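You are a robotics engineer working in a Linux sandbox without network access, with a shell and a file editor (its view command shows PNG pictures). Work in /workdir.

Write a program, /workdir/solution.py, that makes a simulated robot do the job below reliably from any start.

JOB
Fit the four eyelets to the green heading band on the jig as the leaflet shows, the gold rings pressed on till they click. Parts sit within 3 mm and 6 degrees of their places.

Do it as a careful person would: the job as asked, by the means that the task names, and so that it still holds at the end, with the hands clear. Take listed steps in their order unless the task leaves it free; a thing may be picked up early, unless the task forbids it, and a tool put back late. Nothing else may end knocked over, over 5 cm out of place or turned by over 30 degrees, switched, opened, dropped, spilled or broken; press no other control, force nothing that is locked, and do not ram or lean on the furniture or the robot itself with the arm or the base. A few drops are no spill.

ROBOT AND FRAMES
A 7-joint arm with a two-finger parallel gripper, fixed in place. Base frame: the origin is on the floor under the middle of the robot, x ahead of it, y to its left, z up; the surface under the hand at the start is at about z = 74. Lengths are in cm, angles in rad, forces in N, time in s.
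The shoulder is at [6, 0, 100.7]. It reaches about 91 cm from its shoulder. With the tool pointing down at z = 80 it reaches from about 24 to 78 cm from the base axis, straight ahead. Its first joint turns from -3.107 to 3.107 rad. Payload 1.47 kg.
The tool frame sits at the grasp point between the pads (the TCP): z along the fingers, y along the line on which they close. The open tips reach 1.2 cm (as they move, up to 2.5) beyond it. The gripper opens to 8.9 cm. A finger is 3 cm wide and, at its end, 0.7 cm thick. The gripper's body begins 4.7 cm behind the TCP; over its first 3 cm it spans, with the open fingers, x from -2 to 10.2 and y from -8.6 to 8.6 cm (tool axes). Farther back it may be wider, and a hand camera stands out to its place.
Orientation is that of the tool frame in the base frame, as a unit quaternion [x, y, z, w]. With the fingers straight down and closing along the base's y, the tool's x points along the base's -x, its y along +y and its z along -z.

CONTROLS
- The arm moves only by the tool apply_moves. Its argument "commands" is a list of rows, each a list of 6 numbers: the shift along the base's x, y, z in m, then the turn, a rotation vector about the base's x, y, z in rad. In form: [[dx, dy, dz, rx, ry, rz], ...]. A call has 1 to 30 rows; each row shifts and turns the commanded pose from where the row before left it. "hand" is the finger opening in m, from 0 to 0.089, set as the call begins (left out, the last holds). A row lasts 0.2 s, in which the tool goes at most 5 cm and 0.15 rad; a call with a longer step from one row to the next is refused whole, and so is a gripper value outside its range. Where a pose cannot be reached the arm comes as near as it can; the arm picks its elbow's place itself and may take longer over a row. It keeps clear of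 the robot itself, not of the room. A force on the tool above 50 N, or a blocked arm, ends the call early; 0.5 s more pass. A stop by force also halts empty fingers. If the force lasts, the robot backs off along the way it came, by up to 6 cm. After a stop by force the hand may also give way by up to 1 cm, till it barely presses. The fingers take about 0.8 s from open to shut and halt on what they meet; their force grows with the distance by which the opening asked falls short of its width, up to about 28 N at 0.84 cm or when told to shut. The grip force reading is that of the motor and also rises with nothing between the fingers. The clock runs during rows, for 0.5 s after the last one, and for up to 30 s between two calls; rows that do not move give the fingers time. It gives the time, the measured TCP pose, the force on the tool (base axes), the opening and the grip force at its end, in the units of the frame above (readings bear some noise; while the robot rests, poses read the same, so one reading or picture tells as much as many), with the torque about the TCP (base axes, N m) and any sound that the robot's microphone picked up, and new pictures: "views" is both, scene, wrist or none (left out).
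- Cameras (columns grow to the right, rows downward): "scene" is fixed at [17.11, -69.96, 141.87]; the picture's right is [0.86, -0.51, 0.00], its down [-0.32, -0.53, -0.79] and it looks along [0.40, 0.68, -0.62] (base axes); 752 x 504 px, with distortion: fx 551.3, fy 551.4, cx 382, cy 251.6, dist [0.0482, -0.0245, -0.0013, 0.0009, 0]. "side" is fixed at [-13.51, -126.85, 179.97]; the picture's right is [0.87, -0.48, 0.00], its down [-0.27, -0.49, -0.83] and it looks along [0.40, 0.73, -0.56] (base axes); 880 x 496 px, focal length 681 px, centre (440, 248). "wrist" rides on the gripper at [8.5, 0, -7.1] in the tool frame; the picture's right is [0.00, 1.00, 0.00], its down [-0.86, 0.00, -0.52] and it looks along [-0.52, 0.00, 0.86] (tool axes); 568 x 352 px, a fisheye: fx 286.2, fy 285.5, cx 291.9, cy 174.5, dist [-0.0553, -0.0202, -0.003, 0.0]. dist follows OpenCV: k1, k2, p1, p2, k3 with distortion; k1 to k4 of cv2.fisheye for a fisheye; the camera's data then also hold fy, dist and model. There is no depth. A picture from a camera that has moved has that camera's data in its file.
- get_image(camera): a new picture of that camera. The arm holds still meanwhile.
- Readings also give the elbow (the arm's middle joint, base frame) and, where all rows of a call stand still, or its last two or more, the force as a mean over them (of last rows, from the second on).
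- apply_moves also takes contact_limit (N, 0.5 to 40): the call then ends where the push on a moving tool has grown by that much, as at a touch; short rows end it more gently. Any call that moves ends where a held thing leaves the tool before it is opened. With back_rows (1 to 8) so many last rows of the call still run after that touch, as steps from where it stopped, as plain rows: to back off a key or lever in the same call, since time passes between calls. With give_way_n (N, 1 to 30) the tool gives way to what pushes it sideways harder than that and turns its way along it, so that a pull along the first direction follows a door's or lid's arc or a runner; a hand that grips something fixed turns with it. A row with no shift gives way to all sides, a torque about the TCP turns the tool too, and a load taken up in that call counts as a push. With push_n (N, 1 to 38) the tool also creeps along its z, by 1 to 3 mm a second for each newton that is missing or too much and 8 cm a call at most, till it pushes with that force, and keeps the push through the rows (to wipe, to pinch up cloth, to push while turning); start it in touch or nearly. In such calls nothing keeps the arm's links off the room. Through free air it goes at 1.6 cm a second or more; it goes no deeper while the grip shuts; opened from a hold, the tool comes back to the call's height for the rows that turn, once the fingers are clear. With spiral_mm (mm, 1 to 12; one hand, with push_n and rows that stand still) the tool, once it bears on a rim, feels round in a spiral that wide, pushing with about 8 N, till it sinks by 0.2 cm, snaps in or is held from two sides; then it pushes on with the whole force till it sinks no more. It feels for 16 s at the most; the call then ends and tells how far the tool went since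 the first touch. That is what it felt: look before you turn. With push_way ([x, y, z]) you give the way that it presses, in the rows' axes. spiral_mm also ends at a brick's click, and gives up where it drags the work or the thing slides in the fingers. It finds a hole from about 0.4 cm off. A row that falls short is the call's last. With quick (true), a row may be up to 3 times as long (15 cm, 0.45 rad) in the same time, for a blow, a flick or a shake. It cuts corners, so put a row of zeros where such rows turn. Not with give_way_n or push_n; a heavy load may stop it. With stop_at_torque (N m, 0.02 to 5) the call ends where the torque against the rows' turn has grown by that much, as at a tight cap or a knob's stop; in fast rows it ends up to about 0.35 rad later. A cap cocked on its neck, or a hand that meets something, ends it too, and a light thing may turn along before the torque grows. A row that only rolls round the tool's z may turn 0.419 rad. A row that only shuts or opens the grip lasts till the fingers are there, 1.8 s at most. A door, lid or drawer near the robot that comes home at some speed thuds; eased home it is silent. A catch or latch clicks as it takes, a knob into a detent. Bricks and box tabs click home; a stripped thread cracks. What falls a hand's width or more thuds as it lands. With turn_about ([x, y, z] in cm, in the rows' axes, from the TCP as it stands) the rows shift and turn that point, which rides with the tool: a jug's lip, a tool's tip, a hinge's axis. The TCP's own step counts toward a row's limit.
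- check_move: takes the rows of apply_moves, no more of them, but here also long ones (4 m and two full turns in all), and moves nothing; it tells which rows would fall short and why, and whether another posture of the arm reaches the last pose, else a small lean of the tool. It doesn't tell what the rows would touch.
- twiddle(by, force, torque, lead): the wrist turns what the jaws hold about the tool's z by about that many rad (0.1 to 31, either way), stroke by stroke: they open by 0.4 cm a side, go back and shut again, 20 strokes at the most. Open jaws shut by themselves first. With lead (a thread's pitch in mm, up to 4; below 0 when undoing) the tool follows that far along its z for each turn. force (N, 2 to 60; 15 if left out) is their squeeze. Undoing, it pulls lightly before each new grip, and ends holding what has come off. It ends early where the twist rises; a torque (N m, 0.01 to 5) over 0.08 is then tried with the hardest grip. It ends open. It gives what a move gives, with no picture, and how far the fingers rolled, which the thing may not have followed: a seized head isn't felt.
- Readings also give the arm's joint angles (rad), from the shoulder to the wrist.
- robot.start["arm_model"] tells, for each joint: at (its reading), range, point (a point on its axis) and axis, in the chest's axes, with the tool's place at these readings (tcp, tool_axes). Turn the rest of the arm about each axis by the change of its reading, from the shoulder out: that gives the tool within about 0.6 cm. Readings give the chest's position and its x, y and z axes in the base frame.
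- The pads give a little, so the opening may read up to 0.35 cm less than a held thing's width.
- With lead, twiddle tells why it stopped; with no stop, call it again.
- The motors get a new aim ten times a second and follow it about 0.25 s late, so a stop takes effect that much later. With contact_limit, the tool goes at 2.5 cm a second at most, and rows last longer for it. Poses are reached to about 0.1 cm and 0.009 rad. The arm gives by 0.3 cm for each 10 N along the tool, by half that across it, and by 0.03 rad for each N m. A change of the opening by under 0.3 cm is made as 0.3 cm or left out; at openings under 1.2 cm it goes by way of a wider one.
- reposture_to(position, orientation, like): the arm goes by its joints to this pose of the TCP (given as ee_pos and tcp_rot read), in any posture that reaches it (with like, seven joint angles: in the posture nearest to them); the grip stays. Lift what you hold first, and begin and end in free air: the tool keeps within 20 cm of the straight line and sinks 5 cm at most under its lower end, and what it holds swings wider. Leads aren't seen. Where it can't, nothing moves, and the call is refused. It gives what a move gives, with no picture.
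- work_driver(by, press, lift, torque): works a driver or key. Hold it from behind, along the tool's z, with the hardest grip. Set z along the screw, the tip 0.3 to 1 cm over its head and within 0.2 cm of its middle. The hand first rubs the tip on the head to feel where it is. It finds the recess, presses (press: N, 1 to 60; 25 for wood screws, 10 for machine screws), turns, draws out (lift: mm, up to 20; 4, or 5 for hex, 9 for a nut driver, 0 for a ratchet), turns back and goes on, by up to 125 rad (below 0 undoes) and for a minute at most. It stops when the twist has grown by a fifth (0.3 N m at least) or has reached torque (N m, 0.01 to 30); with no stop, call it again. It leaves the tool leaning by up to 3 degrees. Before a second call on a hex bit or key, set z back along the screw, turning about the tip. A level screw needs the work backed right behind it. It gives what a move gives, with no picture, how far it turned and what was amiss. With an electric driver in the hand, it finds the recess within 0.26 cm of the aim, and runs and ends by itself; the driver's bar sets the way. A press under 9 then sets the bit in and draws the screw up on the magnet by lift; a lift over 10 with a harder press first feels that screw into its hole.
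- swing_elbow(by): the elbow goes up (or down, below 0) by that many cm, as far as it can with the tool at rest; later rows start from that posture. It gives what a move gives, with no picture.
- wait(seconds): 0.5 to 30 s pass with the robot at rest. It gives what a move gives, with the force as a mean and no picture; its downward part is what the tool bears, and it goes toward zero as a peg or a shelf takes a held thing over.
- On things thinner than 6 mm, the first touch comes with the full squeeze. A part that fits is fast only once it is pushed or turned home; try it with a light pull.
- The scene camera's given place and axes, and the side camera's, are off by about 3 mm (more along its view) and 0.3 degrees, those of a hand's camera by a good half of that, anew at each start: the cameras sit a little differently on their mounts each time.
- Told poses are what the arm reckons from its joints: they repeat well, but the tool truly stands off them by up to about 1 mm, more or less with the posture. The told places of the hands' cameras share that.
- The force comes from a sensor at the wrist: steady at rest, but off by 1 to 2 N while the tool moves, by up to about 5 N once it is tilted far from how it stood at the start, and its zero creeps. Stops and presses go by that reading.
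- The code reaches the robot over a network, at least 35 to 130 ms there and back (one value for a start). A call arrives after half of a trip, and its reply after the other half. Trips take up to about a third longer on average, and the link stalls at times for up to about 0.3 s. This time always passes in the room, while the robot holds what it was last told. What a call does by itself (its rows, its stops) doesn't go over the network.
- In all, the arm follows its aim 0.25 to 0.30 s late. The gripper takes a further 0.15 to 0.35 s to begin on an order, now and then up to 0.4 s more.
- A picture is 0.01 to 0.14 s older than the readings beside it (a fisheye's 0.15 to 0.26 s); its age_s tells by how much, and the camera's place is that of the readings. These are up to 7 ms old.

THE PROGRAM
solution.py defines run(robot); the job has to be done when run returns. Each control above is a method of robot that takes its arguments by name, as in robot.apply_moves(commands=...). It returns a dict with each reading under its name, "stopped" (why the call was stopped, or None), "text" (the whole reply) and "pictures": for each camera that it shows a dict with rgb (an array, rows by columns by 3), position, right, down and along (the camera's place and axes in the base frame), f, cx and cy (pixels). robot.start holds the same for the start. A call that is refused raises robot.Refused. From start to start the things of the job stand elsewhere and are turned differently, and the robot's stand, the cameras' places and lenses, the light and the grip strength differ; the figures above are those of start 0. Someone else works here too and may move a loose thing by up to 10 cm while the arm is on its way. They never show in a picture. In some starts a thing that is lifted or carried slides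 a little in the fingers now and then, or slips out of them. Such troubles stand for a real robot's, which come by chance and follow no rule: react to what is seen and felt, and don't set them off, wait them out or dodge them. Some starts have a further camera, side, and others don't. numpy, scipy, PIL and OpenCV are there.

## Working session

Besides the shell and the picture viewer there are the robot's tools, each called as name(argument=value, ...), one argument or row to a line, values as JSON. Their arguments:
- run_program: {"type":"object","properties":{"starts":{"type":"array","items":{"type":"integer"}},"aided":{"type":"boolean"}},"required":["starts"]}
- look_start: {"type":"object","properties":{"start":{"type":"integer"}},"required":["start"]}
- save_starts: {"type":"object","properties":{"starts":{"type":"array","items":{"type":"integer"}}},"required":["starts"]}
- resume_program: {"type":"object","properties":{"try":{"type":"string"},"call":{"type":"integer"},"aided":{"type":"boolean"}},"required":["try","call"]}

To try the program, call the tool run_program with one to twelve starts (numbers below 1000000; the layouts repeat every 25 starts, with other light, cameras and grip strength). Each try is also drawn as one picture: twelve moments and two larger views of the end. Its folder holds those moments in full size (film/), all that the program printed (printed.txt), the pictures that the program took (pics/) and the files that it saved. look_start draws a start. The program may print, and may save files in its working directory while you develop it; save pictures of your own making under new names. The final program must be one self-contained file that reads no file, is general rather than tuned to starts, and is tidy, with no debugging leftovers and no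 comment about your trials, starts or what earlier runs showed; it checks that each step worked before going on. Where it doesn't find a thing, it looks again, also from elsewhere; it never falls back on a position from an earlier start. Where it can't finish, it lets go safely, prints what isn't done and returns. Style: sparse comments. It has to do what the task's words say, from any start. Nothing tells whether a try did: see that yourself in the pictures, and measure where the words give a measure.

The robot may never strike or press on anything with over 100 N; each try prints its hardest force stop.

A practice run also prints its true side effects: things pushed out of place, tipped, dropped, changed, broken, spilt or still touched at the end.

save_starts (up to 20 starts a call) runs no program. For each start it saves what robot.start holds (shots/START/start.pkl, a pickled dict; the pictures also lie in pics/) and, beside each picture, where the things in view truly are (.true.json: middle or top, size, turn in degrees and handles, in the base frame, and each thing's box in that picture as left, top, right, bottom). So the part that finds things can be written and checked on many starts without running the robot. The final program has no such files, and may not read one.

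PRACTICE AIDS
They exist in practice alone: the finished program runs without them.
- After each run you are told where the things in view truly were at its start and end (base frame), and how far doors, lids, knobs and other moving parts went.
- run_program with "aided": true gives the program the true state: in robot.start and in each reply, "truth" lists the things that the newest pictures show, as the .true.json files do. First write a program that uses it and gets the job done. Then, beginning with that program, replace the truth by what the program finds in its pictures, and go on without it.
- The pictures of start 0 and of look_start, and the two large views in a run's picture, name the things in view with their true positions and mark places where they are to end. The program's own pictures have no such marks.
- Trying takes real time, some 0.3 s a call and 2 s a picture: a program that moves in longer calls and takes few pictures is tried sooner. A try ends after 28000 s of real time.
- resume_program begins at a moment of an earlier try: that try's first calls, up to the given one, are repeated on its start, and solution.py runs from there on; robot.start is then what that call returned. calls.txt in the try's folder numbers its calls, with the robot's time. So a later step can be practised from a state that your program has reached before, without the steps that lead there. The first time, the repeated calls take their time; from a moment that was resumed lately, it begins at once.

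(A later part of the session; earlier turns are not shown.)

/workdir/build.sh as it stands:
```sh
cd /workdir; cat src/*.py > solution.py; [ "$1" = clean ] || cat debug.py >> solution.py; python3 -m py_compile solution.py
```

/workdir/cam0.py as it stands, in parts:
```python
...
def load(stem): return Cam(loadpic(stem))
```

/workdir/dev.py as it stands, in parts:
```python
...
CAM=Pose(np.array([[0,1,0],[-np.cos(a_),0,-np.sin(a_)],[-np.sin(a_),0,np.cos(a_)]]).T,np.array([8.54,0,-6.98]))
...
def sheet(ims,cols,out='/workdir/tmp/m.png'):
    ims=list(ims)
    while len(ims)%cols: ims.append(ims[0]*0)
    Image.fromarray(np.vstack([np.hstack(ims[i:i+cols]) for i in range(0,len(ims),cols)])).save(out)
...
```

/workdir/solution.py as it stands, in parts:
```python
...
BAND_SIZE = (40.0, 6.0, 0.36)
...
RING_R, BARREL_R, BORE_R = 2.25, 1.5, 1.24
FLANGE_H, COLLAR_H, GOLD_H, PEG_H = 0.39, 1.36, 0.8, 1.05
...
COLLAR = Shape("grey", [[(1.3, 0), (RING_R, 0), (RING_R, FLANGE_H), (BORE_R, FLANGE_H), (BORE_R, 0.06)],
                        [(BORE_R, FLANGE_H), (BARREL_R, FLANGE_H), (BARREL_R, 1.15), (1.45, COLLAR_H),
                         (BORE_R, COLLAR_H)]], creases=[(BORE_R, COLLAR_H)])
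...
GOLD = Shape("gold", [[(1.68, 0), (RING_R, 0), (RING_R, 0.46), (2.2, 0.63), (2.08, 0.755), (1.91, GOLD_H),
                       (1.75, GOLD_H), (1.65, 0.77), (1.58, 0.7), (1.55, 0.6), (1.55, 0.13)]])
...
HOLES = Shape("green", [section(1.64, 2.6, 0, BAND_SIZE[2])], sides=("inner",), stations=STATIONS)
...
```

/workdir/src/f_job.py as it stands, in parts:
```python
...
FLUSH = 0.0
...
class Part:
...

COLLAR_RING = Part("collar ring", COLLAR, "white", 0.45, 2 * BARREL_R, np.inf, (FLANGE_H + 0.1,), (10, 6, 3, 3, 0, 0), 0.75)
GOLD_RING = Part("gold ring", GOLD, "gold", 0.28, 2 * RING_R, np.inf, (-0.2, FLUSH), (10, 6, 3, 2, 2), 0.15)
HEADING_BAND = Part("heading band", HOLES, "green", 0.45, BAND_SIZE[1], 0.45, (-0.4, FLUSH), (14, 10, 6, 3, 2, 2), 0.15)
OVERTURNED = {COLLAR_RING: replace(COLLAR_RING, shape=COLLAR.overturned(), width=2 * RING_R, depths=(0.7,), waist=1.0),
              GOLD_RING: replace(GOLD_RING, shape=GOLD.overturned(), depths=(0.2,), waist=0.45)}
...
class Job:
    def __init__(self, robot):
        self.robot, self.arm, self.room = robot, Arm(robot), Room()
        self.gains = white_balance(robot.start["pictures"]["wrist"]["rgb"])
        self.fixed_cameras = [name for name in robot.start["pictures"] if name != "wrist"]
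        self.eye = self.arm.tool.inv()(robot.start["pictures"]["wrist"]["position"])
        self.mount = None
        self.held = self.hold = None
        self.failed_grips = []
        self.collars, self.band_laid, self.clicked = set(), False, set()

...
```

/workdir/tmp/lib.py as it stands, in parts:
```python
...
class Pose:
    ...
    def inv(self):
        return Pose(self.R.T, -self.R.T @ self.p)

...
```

```bash
cd /workdir && sh build.sh clean && awk 'length>120{print FILENAME": "FNR": "length}' src/*.py; python3 - <<'E'
import ast,re,collections
src=open('/workdir/solution.py').read(); t=ast.parse(src)
names=collections.Counter(re.findall(r'[A-Za-z_]\w*',src))
defs=set()
for n in ast.walk(t):
    if isinstance(n,(ast.FunctionDef,ast.ClassDef)): defs.add(n.name)
    if isinstance(n,ast.Name) and isinstance(n.ctx,ast.Store): defs.add(n.id)
    if isinstance(n,ast.Attribute) and isinstance(n.ctx,ast.Store): defs.add(n.attr)
    if isinstance(n,ast.alias): defs.add(n.asname or n.name)
    if isinstance(n,ast.arg): defs.add(n.arg)
print('used once:',[d for d in defs if names[d]<2])
print('colours:',{c:src.count('"%s"'%c) for c in 'grey white light dark peg green gold shiny wood table'.split()})
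E
grep -n "open(\|truth\|pickle\|print(\|#" solution.py | cut -c1-150; wc -l solution.py
```

```text
src/f_job.py: 41: 124
used once: ['__call__', 'run', '__matmul__']
colours: {'grey': 3, 'white': 4, 'light': 2, 'dark': 3, 'peg': 4, 'green': 6, 'gold': 8, 'shiny': 2, 'wood': 4, 'table': 3}
12:# Lengths in cm. A part's frame lies in the middle of its underside, z along its axis.
25:# ---------------------------------------------------------------- geometry
121:# ---------------------------------------------------------------- pictures
223:# ---------------------------------------------------------------- outline fitting
342:    quality: float   # the share of the outline that lies on the colour's border
343:    accuracy: float  # the share of all edges that are met to a fraction of a pixel
411:# ---------------------------------------------------------------- searching the table
559:# ---------------------------------------------------------------- the arm
599:        self.clicks = []  # where the tool was at each click
673:        # Rows count from the commanded pose, which the readings give only roughly: average them.
734:# ---------------------------------------------------------------- the job
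741:PRESS_STANCES = ((0.0, 1.3), (1.2, 2.0))  # spin and opening
749:    colour: str      # by which it is spotted from afar
750:    contrast: float  # how clearly it has to stand out
751:    width: float     # where it is gripped
752:    squeeze: float   # by how much the opening asked for falls short of that
753:    depths: tuple    # heights of the finger tips over its underside, the best first
754:    reaches: tuple   # the edge searches that suit it where it lies
755:    waist: float     # the height down to which the pads have to cover its side
812:    # ---- looking and travelling
881:    # ---- getting to know the table
909:    # ---- taking a part
1053:        # The tips come forward as they shut and must not scrape, so feel whether there is room for that.
1087:        # Depth shows poorly, so it is left free only once the part is seen to have shifted.
1097:    # ---- putting a part down
1189:    # ---- the leaflet's steps
1313:        print("All four eyelets are fitted and have clicked.")
1315:        print(f"Not done: {job.missing()} ({troubles[-1] if troubles else 'a step could not be confirmed'}).")
1315 solution.py
```

```bash
cd /workdir && python3 - <<'E'
p='src/f_job.py'; s=open(p).read()
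old=s[s.index('COLLAR_RING = Part('):s.index('OVERTURNED = {')]
new='''COLLAR_RING = Part("collar ring", COLLAR, "white", contrast=0.45, width=2 * BARREL_R, squeeze=np.inf,
                   depths=(FLANGE_H + 0.1,), reaches=(10, 6, 3, 3, 0, 0), waist=0.75)
GOLD_RING = Part("gold ring", GOLD, "gold", contrast=0.28, width=2 * RING_R, squeeze=np.inf,
                 depths=(-0.2, FLUSH), reaches=(10, 6, 3, 2, 2), waist=0.15)
HEADING_BAND = Part("heading band", HOLES, "green", contrast=0.45, width=BAND_SIZE[1], squeeze=0.45,
                    depths=(-0.4, FLUSH), reaches=(14, 10, 6, 3, 2, 2), waist=0.15)
'''
open(p,'w').write(s.replace(old,new))
E
sh build.sh clean && awk 'length>120' solution.py | wc -l && cp solution.py tmp/final_candidate1.py && tail -22 solution.py
```

```text
0
        count = len(STATIONS)
        return (f"{count - len(self.collars)} collar rings are not seen on their pegs, "
                f"the band is {'on' if self.band_laid else 'not on'} the jig, "
                f"{count - len(self.clicked)} gold rings are not pressed home")


def run(robot):
    job, done, troubles = Job(robot), False, []
    for _ in range(40):
        try:
            done, troubles = job.advance(), []
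        except (Mishap, robot.Refused) as mishap:
            troubles.append(str(mishap))
            job.let_go()
        if done or len(troubles) == 6:
            break
    job.let_go()
    job.arm.move(job.arm.aim.shifted(UP * 6), opening=FULL_OPEN)
    if done:
        print("All four eyelets are fitted and have clicked.")
    else:
        print(f"Not done: {job.missing()} ({troubles[-1] if troubles else 'a step could not be confirmed'}).")
```

run_program(
  starts=[15,16,17,18,19,20,21,22,23,24],
)

```text
start 15: the program ran to its end; ended at 478 s after 337 calls; force stops 0; side effects: none; picture: runs/040_start15/film.png
truly, at the start (base frame, cm): collar ring middle [65.6, 16.4, 75.3], turned 65.0 degrees; collar ring middle [83.6, 21.7, 74.7], turned 115.0 degrees; collar ring middle [44.9, -12.7, 74.7], turned -99.0 degrees; collar ring middle [47.1, 32.0, 74.7], turned -27.0 degrees; heading band middle [68.2, -10.0, 75.8], turned -90.0 degrees; face ring middle [54.7, -41.6, 75.3], turned -86.0 degrees; face ring middle [55.5, -48.9, 75.3], turned -88.0 degrees; face ring middle [63.5, -42.2, 75.3], turned -89.0 degrees; face ring middle [64.3, -48.9, 75.3], turned -90.0 degrees
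truly, at the end (base frame, cm): collar ring middle [55.2, -15.0, 76.2], turned 32.0 degrees; collar ring middle [55.3, -5.0, 76.2], turned 125.0 degrees; collar ring middle [55.2, 5.0, 76.2], turned -74.0 degrees; collar ring middle [55.1, -25.0, 76.2], turned -90.0 degrees; heading band middle [55.3, -10.0, 76.1], turned -90.0 degrees; face ring middle [55.2, 5.0, 76.7], turned -30.0 degrees; face ring middle [55.3, -5.0, 76.7], turned -19.0 degrees; face ring middle [55.1, -25.0, 76.7], turned -118.0 degrees; face ring middle [55.2, -15.0, 76.7], turned -46.0 degrees; eyelet leaflet middle [88.6, -6.4, 87.3], turned -93.0 degrees
All four eyelets are fitted and have clicked.

start 16: the program ran to its end; ended at 460 s after 316 calls; force stops 0; side effects: none; picture: runs/040_start16/film.png
truly, at the start (base frame, cm): collar ring middle [56.5, 24.8, 75.2], turned 158.0 degrees; collar ring middle [76.1, 33.1, 74.7], turned 148.0 degrees; collar ring middle [57.6, 39.0, 75.2], turned -86.0 degrees; collar ring middle [47.0, 36.8, 74.7], turned -149.0 degrees; heading band middle [68.2, 0.0, 75.8], turned -90.0 degrees; face ring middle [54.5, -32.3, 75.3], turned -91.0 degrees; face ring middle [54.9, -39.2, 75.3], turned -96.0 degrees; face ring middle [64.3, -32.7, 75.3], turned -84.0 degrees; face ring middle [64.2, -39.8, 75.3], turned -90.0 degrees
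truly, at the end (base frame, cm): collar ring middle [55.1, -5.0, 76.2], turned 67.0 degrees; collar ring middle [55.2, 15.0, 76.2], turned 139.0 degrees; collar ring middle [55.2, 5.0, 76.2], turned -117.0 degrees; collar ring middle [55.1, -15.0, 76.2], turned 140.0 degrees; heading band middle [55.2, 0.0, 76.1], turned -90.0 degrees; face ring middle [55.2, 15.0, 76.7], turned -21.0 degrees; face ring middle [55.2, 5.0, 76.7], turned -33.0 degrees; face ring middle [55.1, -5.0, 76.7], turned -20.0 degrees; face ring middle [55.1, -15.0, 76.7], turned -43.0 degrees; eyelet leaflet middle [87.6, -8.5, 87.3], turned -88.0 degrees
All four eyelets are fitted and have clicked.

start 17: the program ran to its end; ended at 479 s after 323 calls; force stops 0; side effects: none; picture: runs/040_start17/film.png
truly, at the start (base frame, cm): collar ring middle [42.6, 46.8, 74.7], turned -165.0 degrees; collar ring middle [52.7, 28.7, 74.7], turned -21.0 degrees; collar ring middle [82.5, 32.3, 74.7], turned 147.0 degrees; collar ring middle [71.4, 49.0, 75.2], turned 106.0 degrees; heading band middle [73.2, 5.0, 75.8], turned -90.0 degrees; face ring middle [60.7, -28.2, 75.3], turned -91.0 degrees; face ring middle [60.2, -34.5, 75.3], turned -90.0 degrees; face ring middle [68.9, -27.2, 75.3], turned -83.0 degrees; face ring middle [69.0, -34.1, 75.3], turned -95.0 degrees
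truly, at the end (base frame, cm): collar ring middle [60.1, 0.0, 76.2], turned 157.0 degrees; collar ring middle [60.1, -10.0, 76.2], turned -58.0 degrees; collar ring middle [60.1, 10.0, 76.2], turned 130.0 degrees; collar ring middle [60.2, 20.0, 76.2], turned 91.0 degrees; heading band middle [60.1, 5.0, 76.1], turned -90.0 degrees; face ring middle [60.2, 20.0, 76.7], turned -14.0 degrees; face ring middle [60.1, 10.0, 76.7], turned -5.0 degrees; face ring middle [60.1, 0.0, 76.7], turned -77.0 degrees; face ring middle [60.1, -10.0, 76.7], turned -27.0 degrees; eyelet leaflet middle [89.4, 2.7, 87.3], turned -90.0 degrees
All four eyelets are fitted and have clicked.

start 18: the program ran to its end; ended at 474 s after 334 calls; force stops 0; side effects: none; picture: runs/040_start18/film.png
truly, at the start (base frame, cm): collar ring middle [62.4, 25.3, 75.2], turned -138.0 degrees; collar ring middle [44.5, -1.1, 74.7], turned 129.0 degrees; collar ring middle [74.4, 41.8, 74.7], turned 79.0 degrees; collar ring middle [80.4, 25.0, 74.7], turned -144.0 degrees; heading band middle [68.2, 0.0, 75.8], turned -90.0 degrees; face ring middle [55.1, -31.3, 75.3], turned -84.0 degrees; face ring middle [55.6, -40.7, 75.3], turned -92.0 degrees; face ring middle [64.3, -31.3, 75.3], turned -95.0 degrees; face ring middle [63.9, -38.4, 75.3], turned -87.0 degrees
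truly, at the end (base frame, cm): collar ring middle [55.2, -5.0, 76.2], turned 173.0 degrees; collar ring middle [55.2, 15.0, 76.2], turned 149.0 degrees; collar ring middle [55.2, -15.0, 76.2], turned 31.0 degrees; collar ring middle [55.2, 5.0, 76.2], turned -157.0 degrees; heading band middle [55.3, 0.0, 76.1], turned -90.0 degrees; face ring middle [55.2, 15.0, 76.7], turned 2.0 degrees; face ring middle [55.2, -15.0, 76.7], turned -40.0 degrees; face ring middle [55.2, 5.0, 76.7], turned -21.0 degrees; face ring middle [55.2, -5.0, 76.7], turned -20.0 degrees; eyelet leaflet middle [86.8, -6.1, 87.3], turned -77.0 degrees
All four eyelets are fitted and have clicked.

start 19: the program ran to its end; ended at 532 s after 365 calls; force stops 1, the hardest at 50 N; side effects: none; picture: runs/040_start19/film.png
truly, at the start (base frame, cm): collar ring middle [33.2, 46.3, 74.7], turned 77.0 degrees; collar ring middle [66.0, 31.9, 75.3], turned 136.0 degrees; collar ring middle [34.9, 22.2, 74.7], turned 71.0 degrees; collar ring middle [65.7, 44.8, 75.4], turned -4.0 degrees; heading band middle [68.2, 5.0, 75.8], turned -90.0 degrees; face ring middle [55.7, -26.5, 75.3], turned -88.0 degrees; face ring middle [54.9, -35.3, 75.3], turned -82.0 degrees; face ring middle [63.7, -26.4, 75.3], turned -93.0 degrees; face ring middle [64.1, -33.5, 75.3], turned -92.0 degrees
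truly, at the end (base frame, cm): collar ring middle [55.2, 0.0, 76.2], turned 10.0 degrees; collar ring middle [55.2, 10.0, 76.2], turned 119.0 degrees; collar ring middle [55.2, -10.0, 76.2], turned 26.0 degrees; collar ring middle [55.2, 20.0, 76.2], turned -22.0 degrees; heading band middle [55.2, 4.9, 76.1], turned -90.0 degrees; face ring middle [55.2, 20.0, 76.7], turned -9.0 degrees; face ring middle [55.2, 10.0, 76.7], turned -12.0 degrees; face ring middle [55.2, 0.0, 76.7], turned -39.0 degrees; face ring middle [55.2, -10.0, 76.7], turned -34.0 degrees; eyelet leaflet middle [88.5, 13.5, 87.3], turned -78.0 degrees
All four eyelets are fitted and have clicked.

start 20: the program ran to its end; ended at 465 s after 322 calls; force stops 0; side effects: none; picture: runs/040_start20/film.png
truly, at the start (base frame, cm): collar ring middle [81.5, 25.8, 74.7], turned 65.0 degrees; collar ring middle [48.5, 33.5, 74.7], turned -154.0 degrees; collar ring middle [46.7, 20.1, 74.7], turned -111.0 degrees; collar ring middle [74.9, 39.4, 74.7], turned -88.0 degrees; heading band middle [68.2, 0.0, 75.8], turned -90.0 degrees; face ring middle [55.4, -32.5, 75.3], turned -98.0 degrees; face ring middle [54.7, -39.5, 75.3], turned -94.0 degrees; face ring middle [64.2, -31.8, 75.3], turned -102.0 degrees; face ring middle [64.6, -38.7, 75.3], turned -83.0 degrees
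truly, at the end (base frame, cm): collar ring middle [55.2, 5.0, 76.2], turned 51.0 degrees; collar ring middle [55.1, -15.0, 76.2], turned 161.0 degrees; collar ring middle [55.1, -5.0, 76.2], turned -141.0 degrees; collar ring middle [55.2, 14.9, 76.2], turned -102.0 degrees; heading band middle [55.2, -0.1, 76.1], turned -90.0 degrees; face ring middle [55.2, 14.9, 76.7], turned 0.0 degrees; face ring middle [55.2, 5.0, 76.7], turned -35.0 degrees; face ring middle [55.1, -5.0, 76.7], turned -40.0 degrees; face ring middle [55.1, -15.0, 76.7], turned -35.0 degrees; eyelet leaflet middle [90.3, -7.0, 87.3], turned -82.0 degrees
All four eyelets are fitted and have clicked.

start 21: the program ran to its end; ended at 490 s after 331 calls; force stops 0; side effects: none; picture: runs/040_start21/film.png
truly, at the start (base frame, cm): collar ring middle [47.8, 54.0, 74.7], turned -47.0 degrees; collar ring middle [62.9, 50.8, 75.2], turned 61.0 degrees; collar ring middle [43.0, 6.9, 74.7], turned 106.0 degrees; collar ring middle [70.7, 40.9, 74.7], turned 146.0 degrees; heading band middle [68.2, 5.0, 75.8], turned -90.0 degrees; face ring middle [55.0, -25.8, 75.3], turned -88.0 degrees; face ring middle [54.4, -35.0, 75.3], turned -92.0 degrees; face ring middle [63.8, -27.6, 75.3], turned -87.0 degrees; face ring middle [64.2, -34.8, 75.3], turned -90.0 degrees
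truly, at the end (base frame, cm): collar ring middle [55.1, 0.0, 76.2], turned -108.0 degrees; collar ring middle [55.2, 10.0, 76.2], turned 7.0 degrees; collar ring middle [55.1, -10.0, 76.2], turned 84.0 degrees; collar ring middle [55.2, 20.0, 76.2], turned 135.0 degrees; heading band middle [55.1, 4.9, 76.1], turned -90.0 degrees; face ring middle [55.2, 20.0, 76.7], turned 11.0 degrees; face ring middle [55.2, 10.0, 76.7], turned -34.0 degrees; face ring middle [55.1, 0.0, 76.7], turned -31.0 degrees; face ring middle [55.1, -10.0, 76.7], turned -31.0 degrees; eyelet leaflet middle [92.0, -3.5, 87.3], turned -91.0 degrees
All four eyelets are fitted and have clicked.

start 22: the program ran to its end; ended at 514 s after 340 calls; force stops 0; side effects: none; picture: runs/040_start22/film.png
truly, at the start (base frame, cm): collar ring middle [41.8, 33.4, 74.7], turned -153.0 degrees; collar ring middle [50.5, 20.1, 74.7], turned 76.0 degrees; collar ring middle [69.3, 49.6, 75.6], turned 18.0 degrees; collar ring middle [65.4, 58.6, 74.7], turned -130.0 degrees; heading band middle [73.2, 10.0, 75.8], turned -90.0 degrees; face ring middle [59.8, -22.9, 75.3], turned -87.0 degrees; face ring middle [60.2, -29.5, 75.3], turned -90.0 degrees; face ring middle [69.2, -21.6, 75.3], turned -99.0 degrees; face ring middle [69.7, -28.2, 75.3], turned -89.0 degrees
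truly, at the end (base frame, cm): collar ring middle [60.1, 15.0, 76.2], turned 179.0 degrees; collar ring middle [60.1, -5.0, 76.2], turned 43.0 degrees; collar ring middle [60.2, 25.0, 76.2], turned -53.0 degrees; collar ring middle [60.1, 5.0, 76.2], turned -168.0 degrees; heading band middle [60.1, 10.0, 76.1], turned -90.0 degrees; face ring middle [60.1, 5.0, 76.7], turned -18.0 degrees; face ring middle [60.1, 15.0, 76.7], turned -5.0 degrees; face ring middle [60.2, 25.0, 76.7], turned -6.0 degrees; face ring middle [60.1, -5.0, 76.7], turned -29.0 degrees; eyelet leaflet middle [97.6, 19.8, 87.3], turned -89.0 degrees
All four eyelets are fitted and have clicked.

start 23: the program ran to its end; ended at 464 s after 328 calls; force stops 0; side effects: none; picture: runs/040_start23/film.png
truly, at the start (base frame, cm): collar ring middle [53.7, 12.0, 74.7], turned 8.0 degrees; collar ring middle [85.5, 34.3, 74.7], turned 124.0 degrees; collar ring middle [68.9, 26.5, 75.3], turned 121.0 degrees; collar ring middle [54.8, 44.5, 74.7], turned 31.0 degrees; heading band middle [73.2, 0.0, 75.8], turned -90.0 degrees; face ring middle [60.2, -31.6, 75.3], turned -87.0 degrees; face ring middle [59.7, -38.8, 75.3], turned -86.0 degrees; face ring middle [69.8, -32.5, 75.3], turned -94.0 degrees; face ring middle [69.4, -39.8, 75.3], turned -89.0 degrees
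truly, at the end (base frame, cm): collar ring middle [60.1, -15.0, 76.2], turned -11.0 degrees; collar ring middle [60.2, 15.0, 76.2], turned 116.0 degrees; collar ring middle [60.1, -5.0, 76.2], turned 69.0 degrees; collar ring middle [60.1, 5.0, 76.2], turned -8.0 degrees; heading band middle [60.2, 0.0, 76.1], turned -90.0 degrees; face ring middle [60.1, 5.0, 76.7], turned -12.0 degrees; face ring middle [60.2, 15.0, 76.7], turned -16.0 degrees; face ring middle [60.1, -5.0, 76.7], turned -34.0 degrees; face ring middle [60.1, -15.0, 76.7], turned -44.0 degrees; eyelet leaflet middle [94.3, -0.6, 87.3], turned -103.0 degrees
All four eyelets are fitted and have clicked.

start 24: the program ran to its end; ended at 463 s after 324 calls; force stops 1, the hardest at 50 N; side effects: none; picture: runs/040_start24/film.png
truly, at the start (base frame, cm): collar ring middle [49.9, 19.7, 74.7], turned -41.0 degrees; collar ring middle [74.0, 22.5, 74.7], turned 35.0 degrees; collar ring middle [77.3, -8.1, 74.7], turned -5.0 degrees; collar ring middle [65.4, 23.9, 75.5], turned 123.0 degrees; heading band middle [68.2, -5.0, 75.8], turned -90.0 degrees; face ring middle [55.3, -37.0, 75.3], turned -82.0 degrees; face ring middle [55.4, -43.7, 75.3], turned -98.0 degrees; face ring middle [64.2, -36.8, 75.3], turned -90.0 degrees; face ring middle [64.3, -45.3, 75.3], turned -78.0 degrees
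truly, at the end (base frame, cm): collar ring middle [55.1, -20.0, 76.2], turned -28.0 degrees; collar ring middle [55.2, 0.0, 76.2], turned 14.0 degrees; collar ring middle [55.2, 10.0, 76.2], turned 17.0 degrees; collar ring middle [55.2, -10.0, 76.2], turned 93.0 degrees; heading band middle [55.2, -5.0, 76.1], turned -90.0 degrees; face ring middle [55.2, 10.0, 76.7], turned -3.0 degrees; face ring middle [55.1, -20.0, 76.7], turned -48.0 degrees; face ring middle [55.2, 0.0, 76.7], turned -18.0 degrees; face ring middle [55.2, -10.0, 76.7], turned -22.0 degrees; eyelet leaflet middle [92.1, -9.4, 87.3], turned -87.0 degrees
All four eyelets are fitted and have clicked.
```

```bash
cd /workdir && ls runs/040_start15 runs/040_start15/pics | head -14; cat runs/040_start15/pics/$(ls runs/040_start15/pics | grep json | sed -n 20p) | head -c 600; echo; cat > tmp/t.py <<'E'
import sys; sys.path.insert(0,'/workdir')
from dev import *
J={15:(55.2,-10),16:(55.2,0),17:(60.2,5),18:(55.2,0),19:(55.2,5),20:(55.2,0),21:(55.2,5),22:(60.2,10),23:(60.2,0),24:(55.2,-5)}
ims=[]
for s,(jx,jy) in J.items():
    d=f'runs/040_start{s}'
    fs=sorted(f[:-5] for f in glob.glob(d+'/pics/*wrist.json'))
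    out=[]
    for f in fs[13:]:
        m=json.load(open(f+'.json')); m=m.get('camera',m) if isinstance(m.get('camera'),dict) else m
        T=Pose(np.array([m['right'],m['down'],m['along']],float).T,np.array(m['position'],float))@CAM.inv()
        n=int(os.path.basename(f).split('_')[0]); x,y,z=T.p
        if abs(z-86.95)<0.4 and abs(x-jx)<0.6 and abs(abs(y-jy)-10)<0.6: out.append('|' if out and out[-1]=='' else '')
        elif z<78.6: out.append(f'g{n}')
        elif abs(z-84.95)<0.3 and abs(x-jx)<0.6 and abs(y-jy)<16: out.append(f'?{n}')
    print(s,out.count('|'),' '.join(o for o in out if o))
    im=np.array(Image.open(d+'/film.png').convert('RGB'))[600:,:640]; im=cv2.resize(im,(512,320),interpolation=cv2.INTER_AREA)
    w=[np.array(Image.open(f+'.png').convert('RGB'))[70:270,60:510] for f in fs[-2:]]
    w=np.hstack(w); cv2.putText(w,str(s),(3,18),0,0.6,(255,255,0),2); ims.append(w)
sheet(ims,2)
E
python3 tmp/t.py
```

```text
runs/040_start15:
calls.txt
film
film.png
pics
printed.txt
solution.py

runs/040_start15/pics:
000_scene.json
000_scene.png
000_side.json
000_side.png
000_wrist.json
{"position": [63.2, -23.0, 93.91], "right": [-0.3708, -0.9287, -0.004], "down": [-0.7941, 0.3149, 0.5199], "along": [-0.4816, 0.1959, -0.8542], "f": 286.2, "cx": 291.9, "cy": 174.5, "fy": 285.5, "dist": [-0.0553, -0.0202, -0.003, 0.0], "model": "fisheye", "age_s": 0.169}
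15 14 | g55 | g87 | g116 | g148 | g182 | g206 | | g248 | | g297 | | g341 | |
16 14 | g52 | g83 | g112 | g139 | g167 | g193 | | g236 | | g281 | | g322 | |
17 14 | g52 | g80 | g110 | g139 | g173 | g197 | | g244 | | g289 | | g330 | |
18 14 | g58 | g89 | g118 | g146 | g177 | g202 | | g252 | | g297 | | g342 | |
19 16 | g57 | g80 | g111 | g139 | g169 | g200 | g227 | | g270 | g292 | | g334 | | g374 | |
20 14 | g59 | g89 | g117 | g149 | g181 | g206 | | g247 | | g288 | | g330 | |
21 14 | g53 | g85 | g119 | g148 | g185 | g215 | | g254 | | g295 | | g337 | |
22 15 | g52 | g84 | g113 | g141 | g161 | g191 | g215 | | g265 | | g310 | | g352 | |
23 14 | g54 | g81 | g114 | g141 | g172 | g196 | | g239 | | g285 | | g329 | |
24 14 | g55 | g84 | g111 | g140 | g172 | g196 | | g242 | | g287 | | g333 | |
```

View /workdir/tmp/m.png

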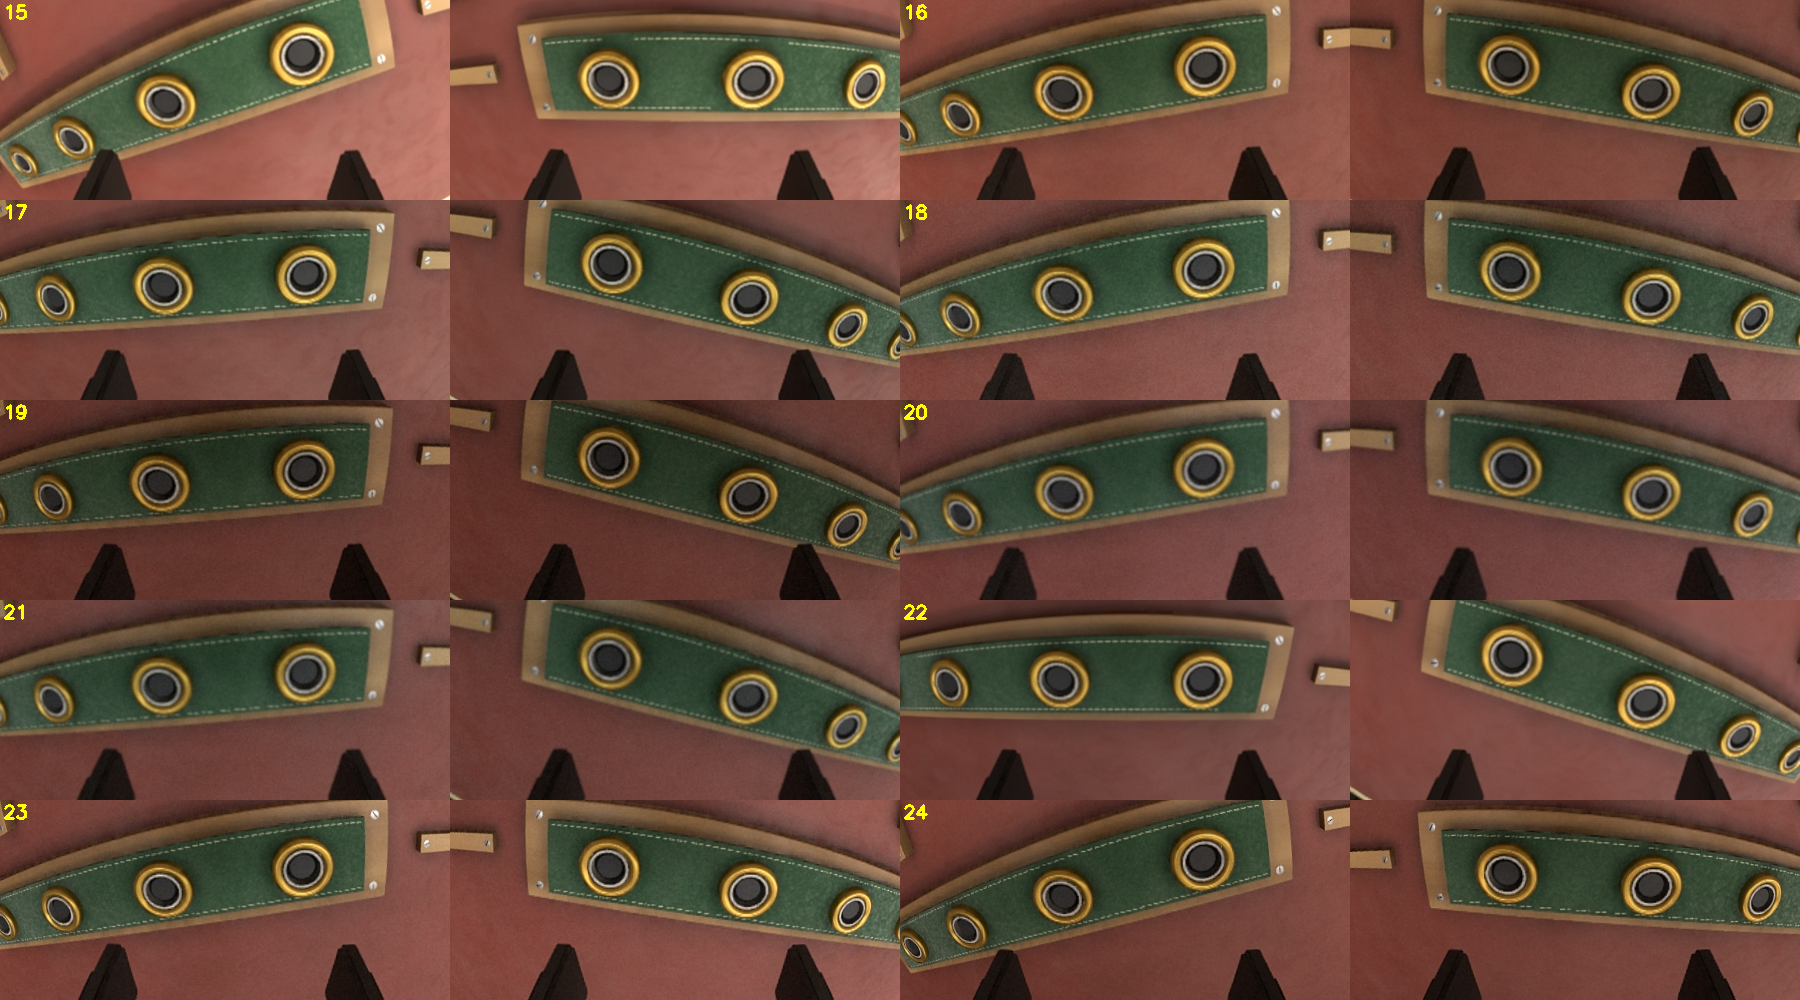

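View /workdir/runs/040_start19/film.png

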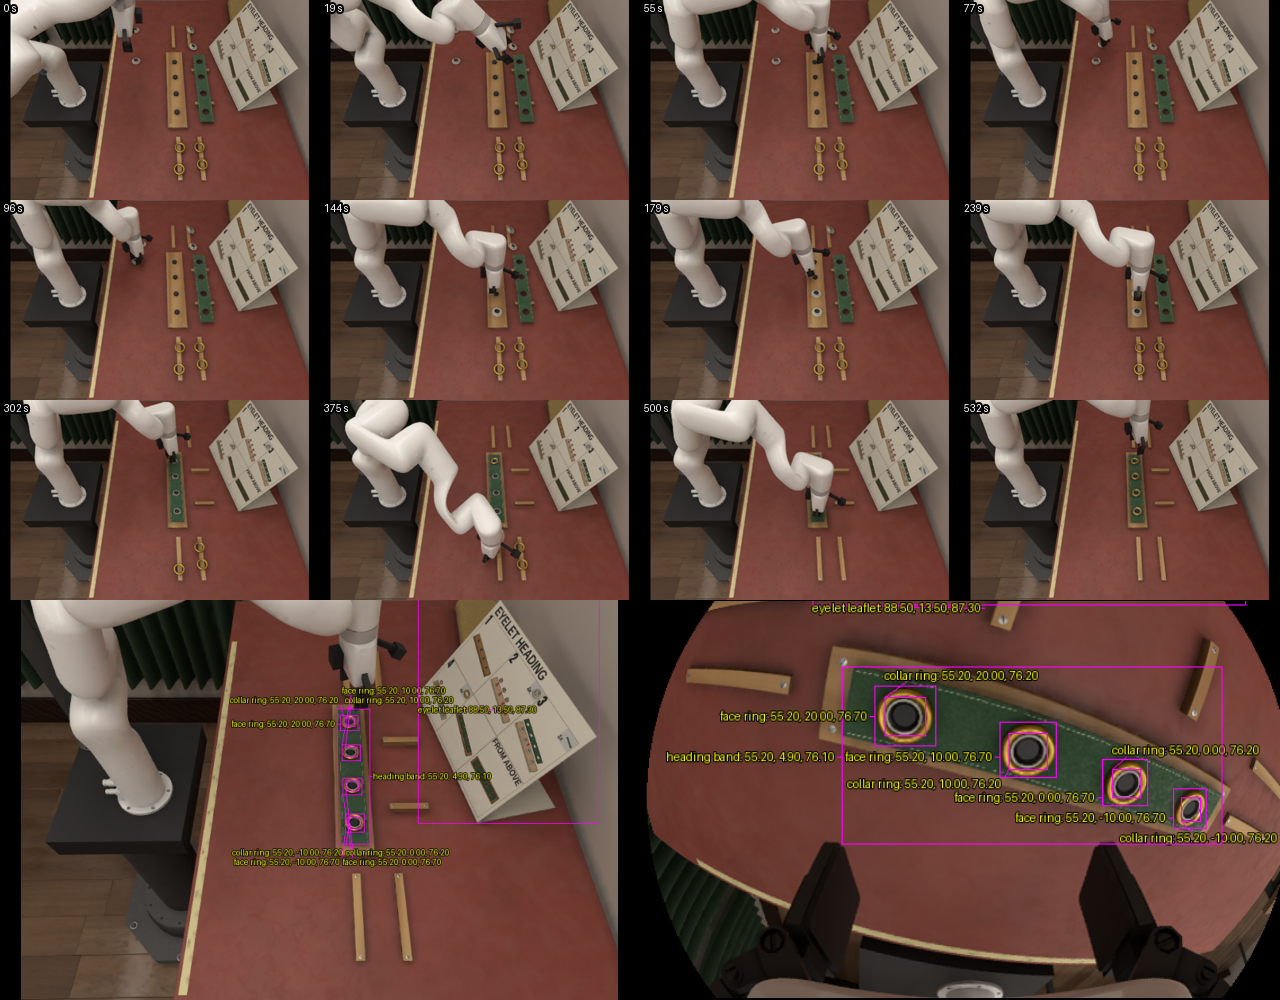

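```bash
cd /workdir && cat > tmp/t.py <<'E'
import sys; sys.path.insert(0,'/workdir')
from dev import *
ims=[]
for s,a,b in ((19,57,80),(19,270,292),(22,141,161)):
    fs=[f for f in sorted(glob.glob(f'runs/040_start{s}/pics/*wrist.png')) if a<=int(os.path.basename(f).split('_')[0])<=b]
    print(s,[(os.path.basename(f)[:3],json.load(open(f[:-4]+'.json'))['position']) for f in (fs[0],fs[1],fs[-1])])
    for f in (fs[0],fs[1],fs[-3],fs[-1]):
        im=cv2.resize(np.array(Image.open(f).convert('RGB')),(398,246),interpolation=cv2.INTER_AREA)
        cv2.putText(im,f'{s} {os.path.basename(f)[:3]}',(3,14),0,0.5,(255,255,0)); ims.append(im)
sheet(ims,4)
E
python3 tmp/t.py; cmp solution.py runs/040_start15/solution.py && echo same; cat runs/040_start19/printed.txt; grep -v "apply_moves$\|get_image$" runs/040_start19/calls.txt runs/040_start24/calls.txt | head
```

```text
19 [('057', [37.57, 53.42, 83.92]), ('064', [63.42, 17.15, 93.92]), ('080', [41.73, 27.23, 83.88])]
19 [('270', [60.23, -43.39, 83.32]), ('277', [63.66, -6.05, 93.96]), ('292', [59.64, -32.75, 84.36])]
22 [('141', [72.05, 51.87, 88.53]), ('148', [68.03, 22.93, 94.01]), ('161', [61.61, 44.78, 82.9])]
same
All four eyelets are fitted and have clicked.
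runs/040_start19/calls.txt:3 7.9 s reposture_to
```

View /workdir/tmp/m.png

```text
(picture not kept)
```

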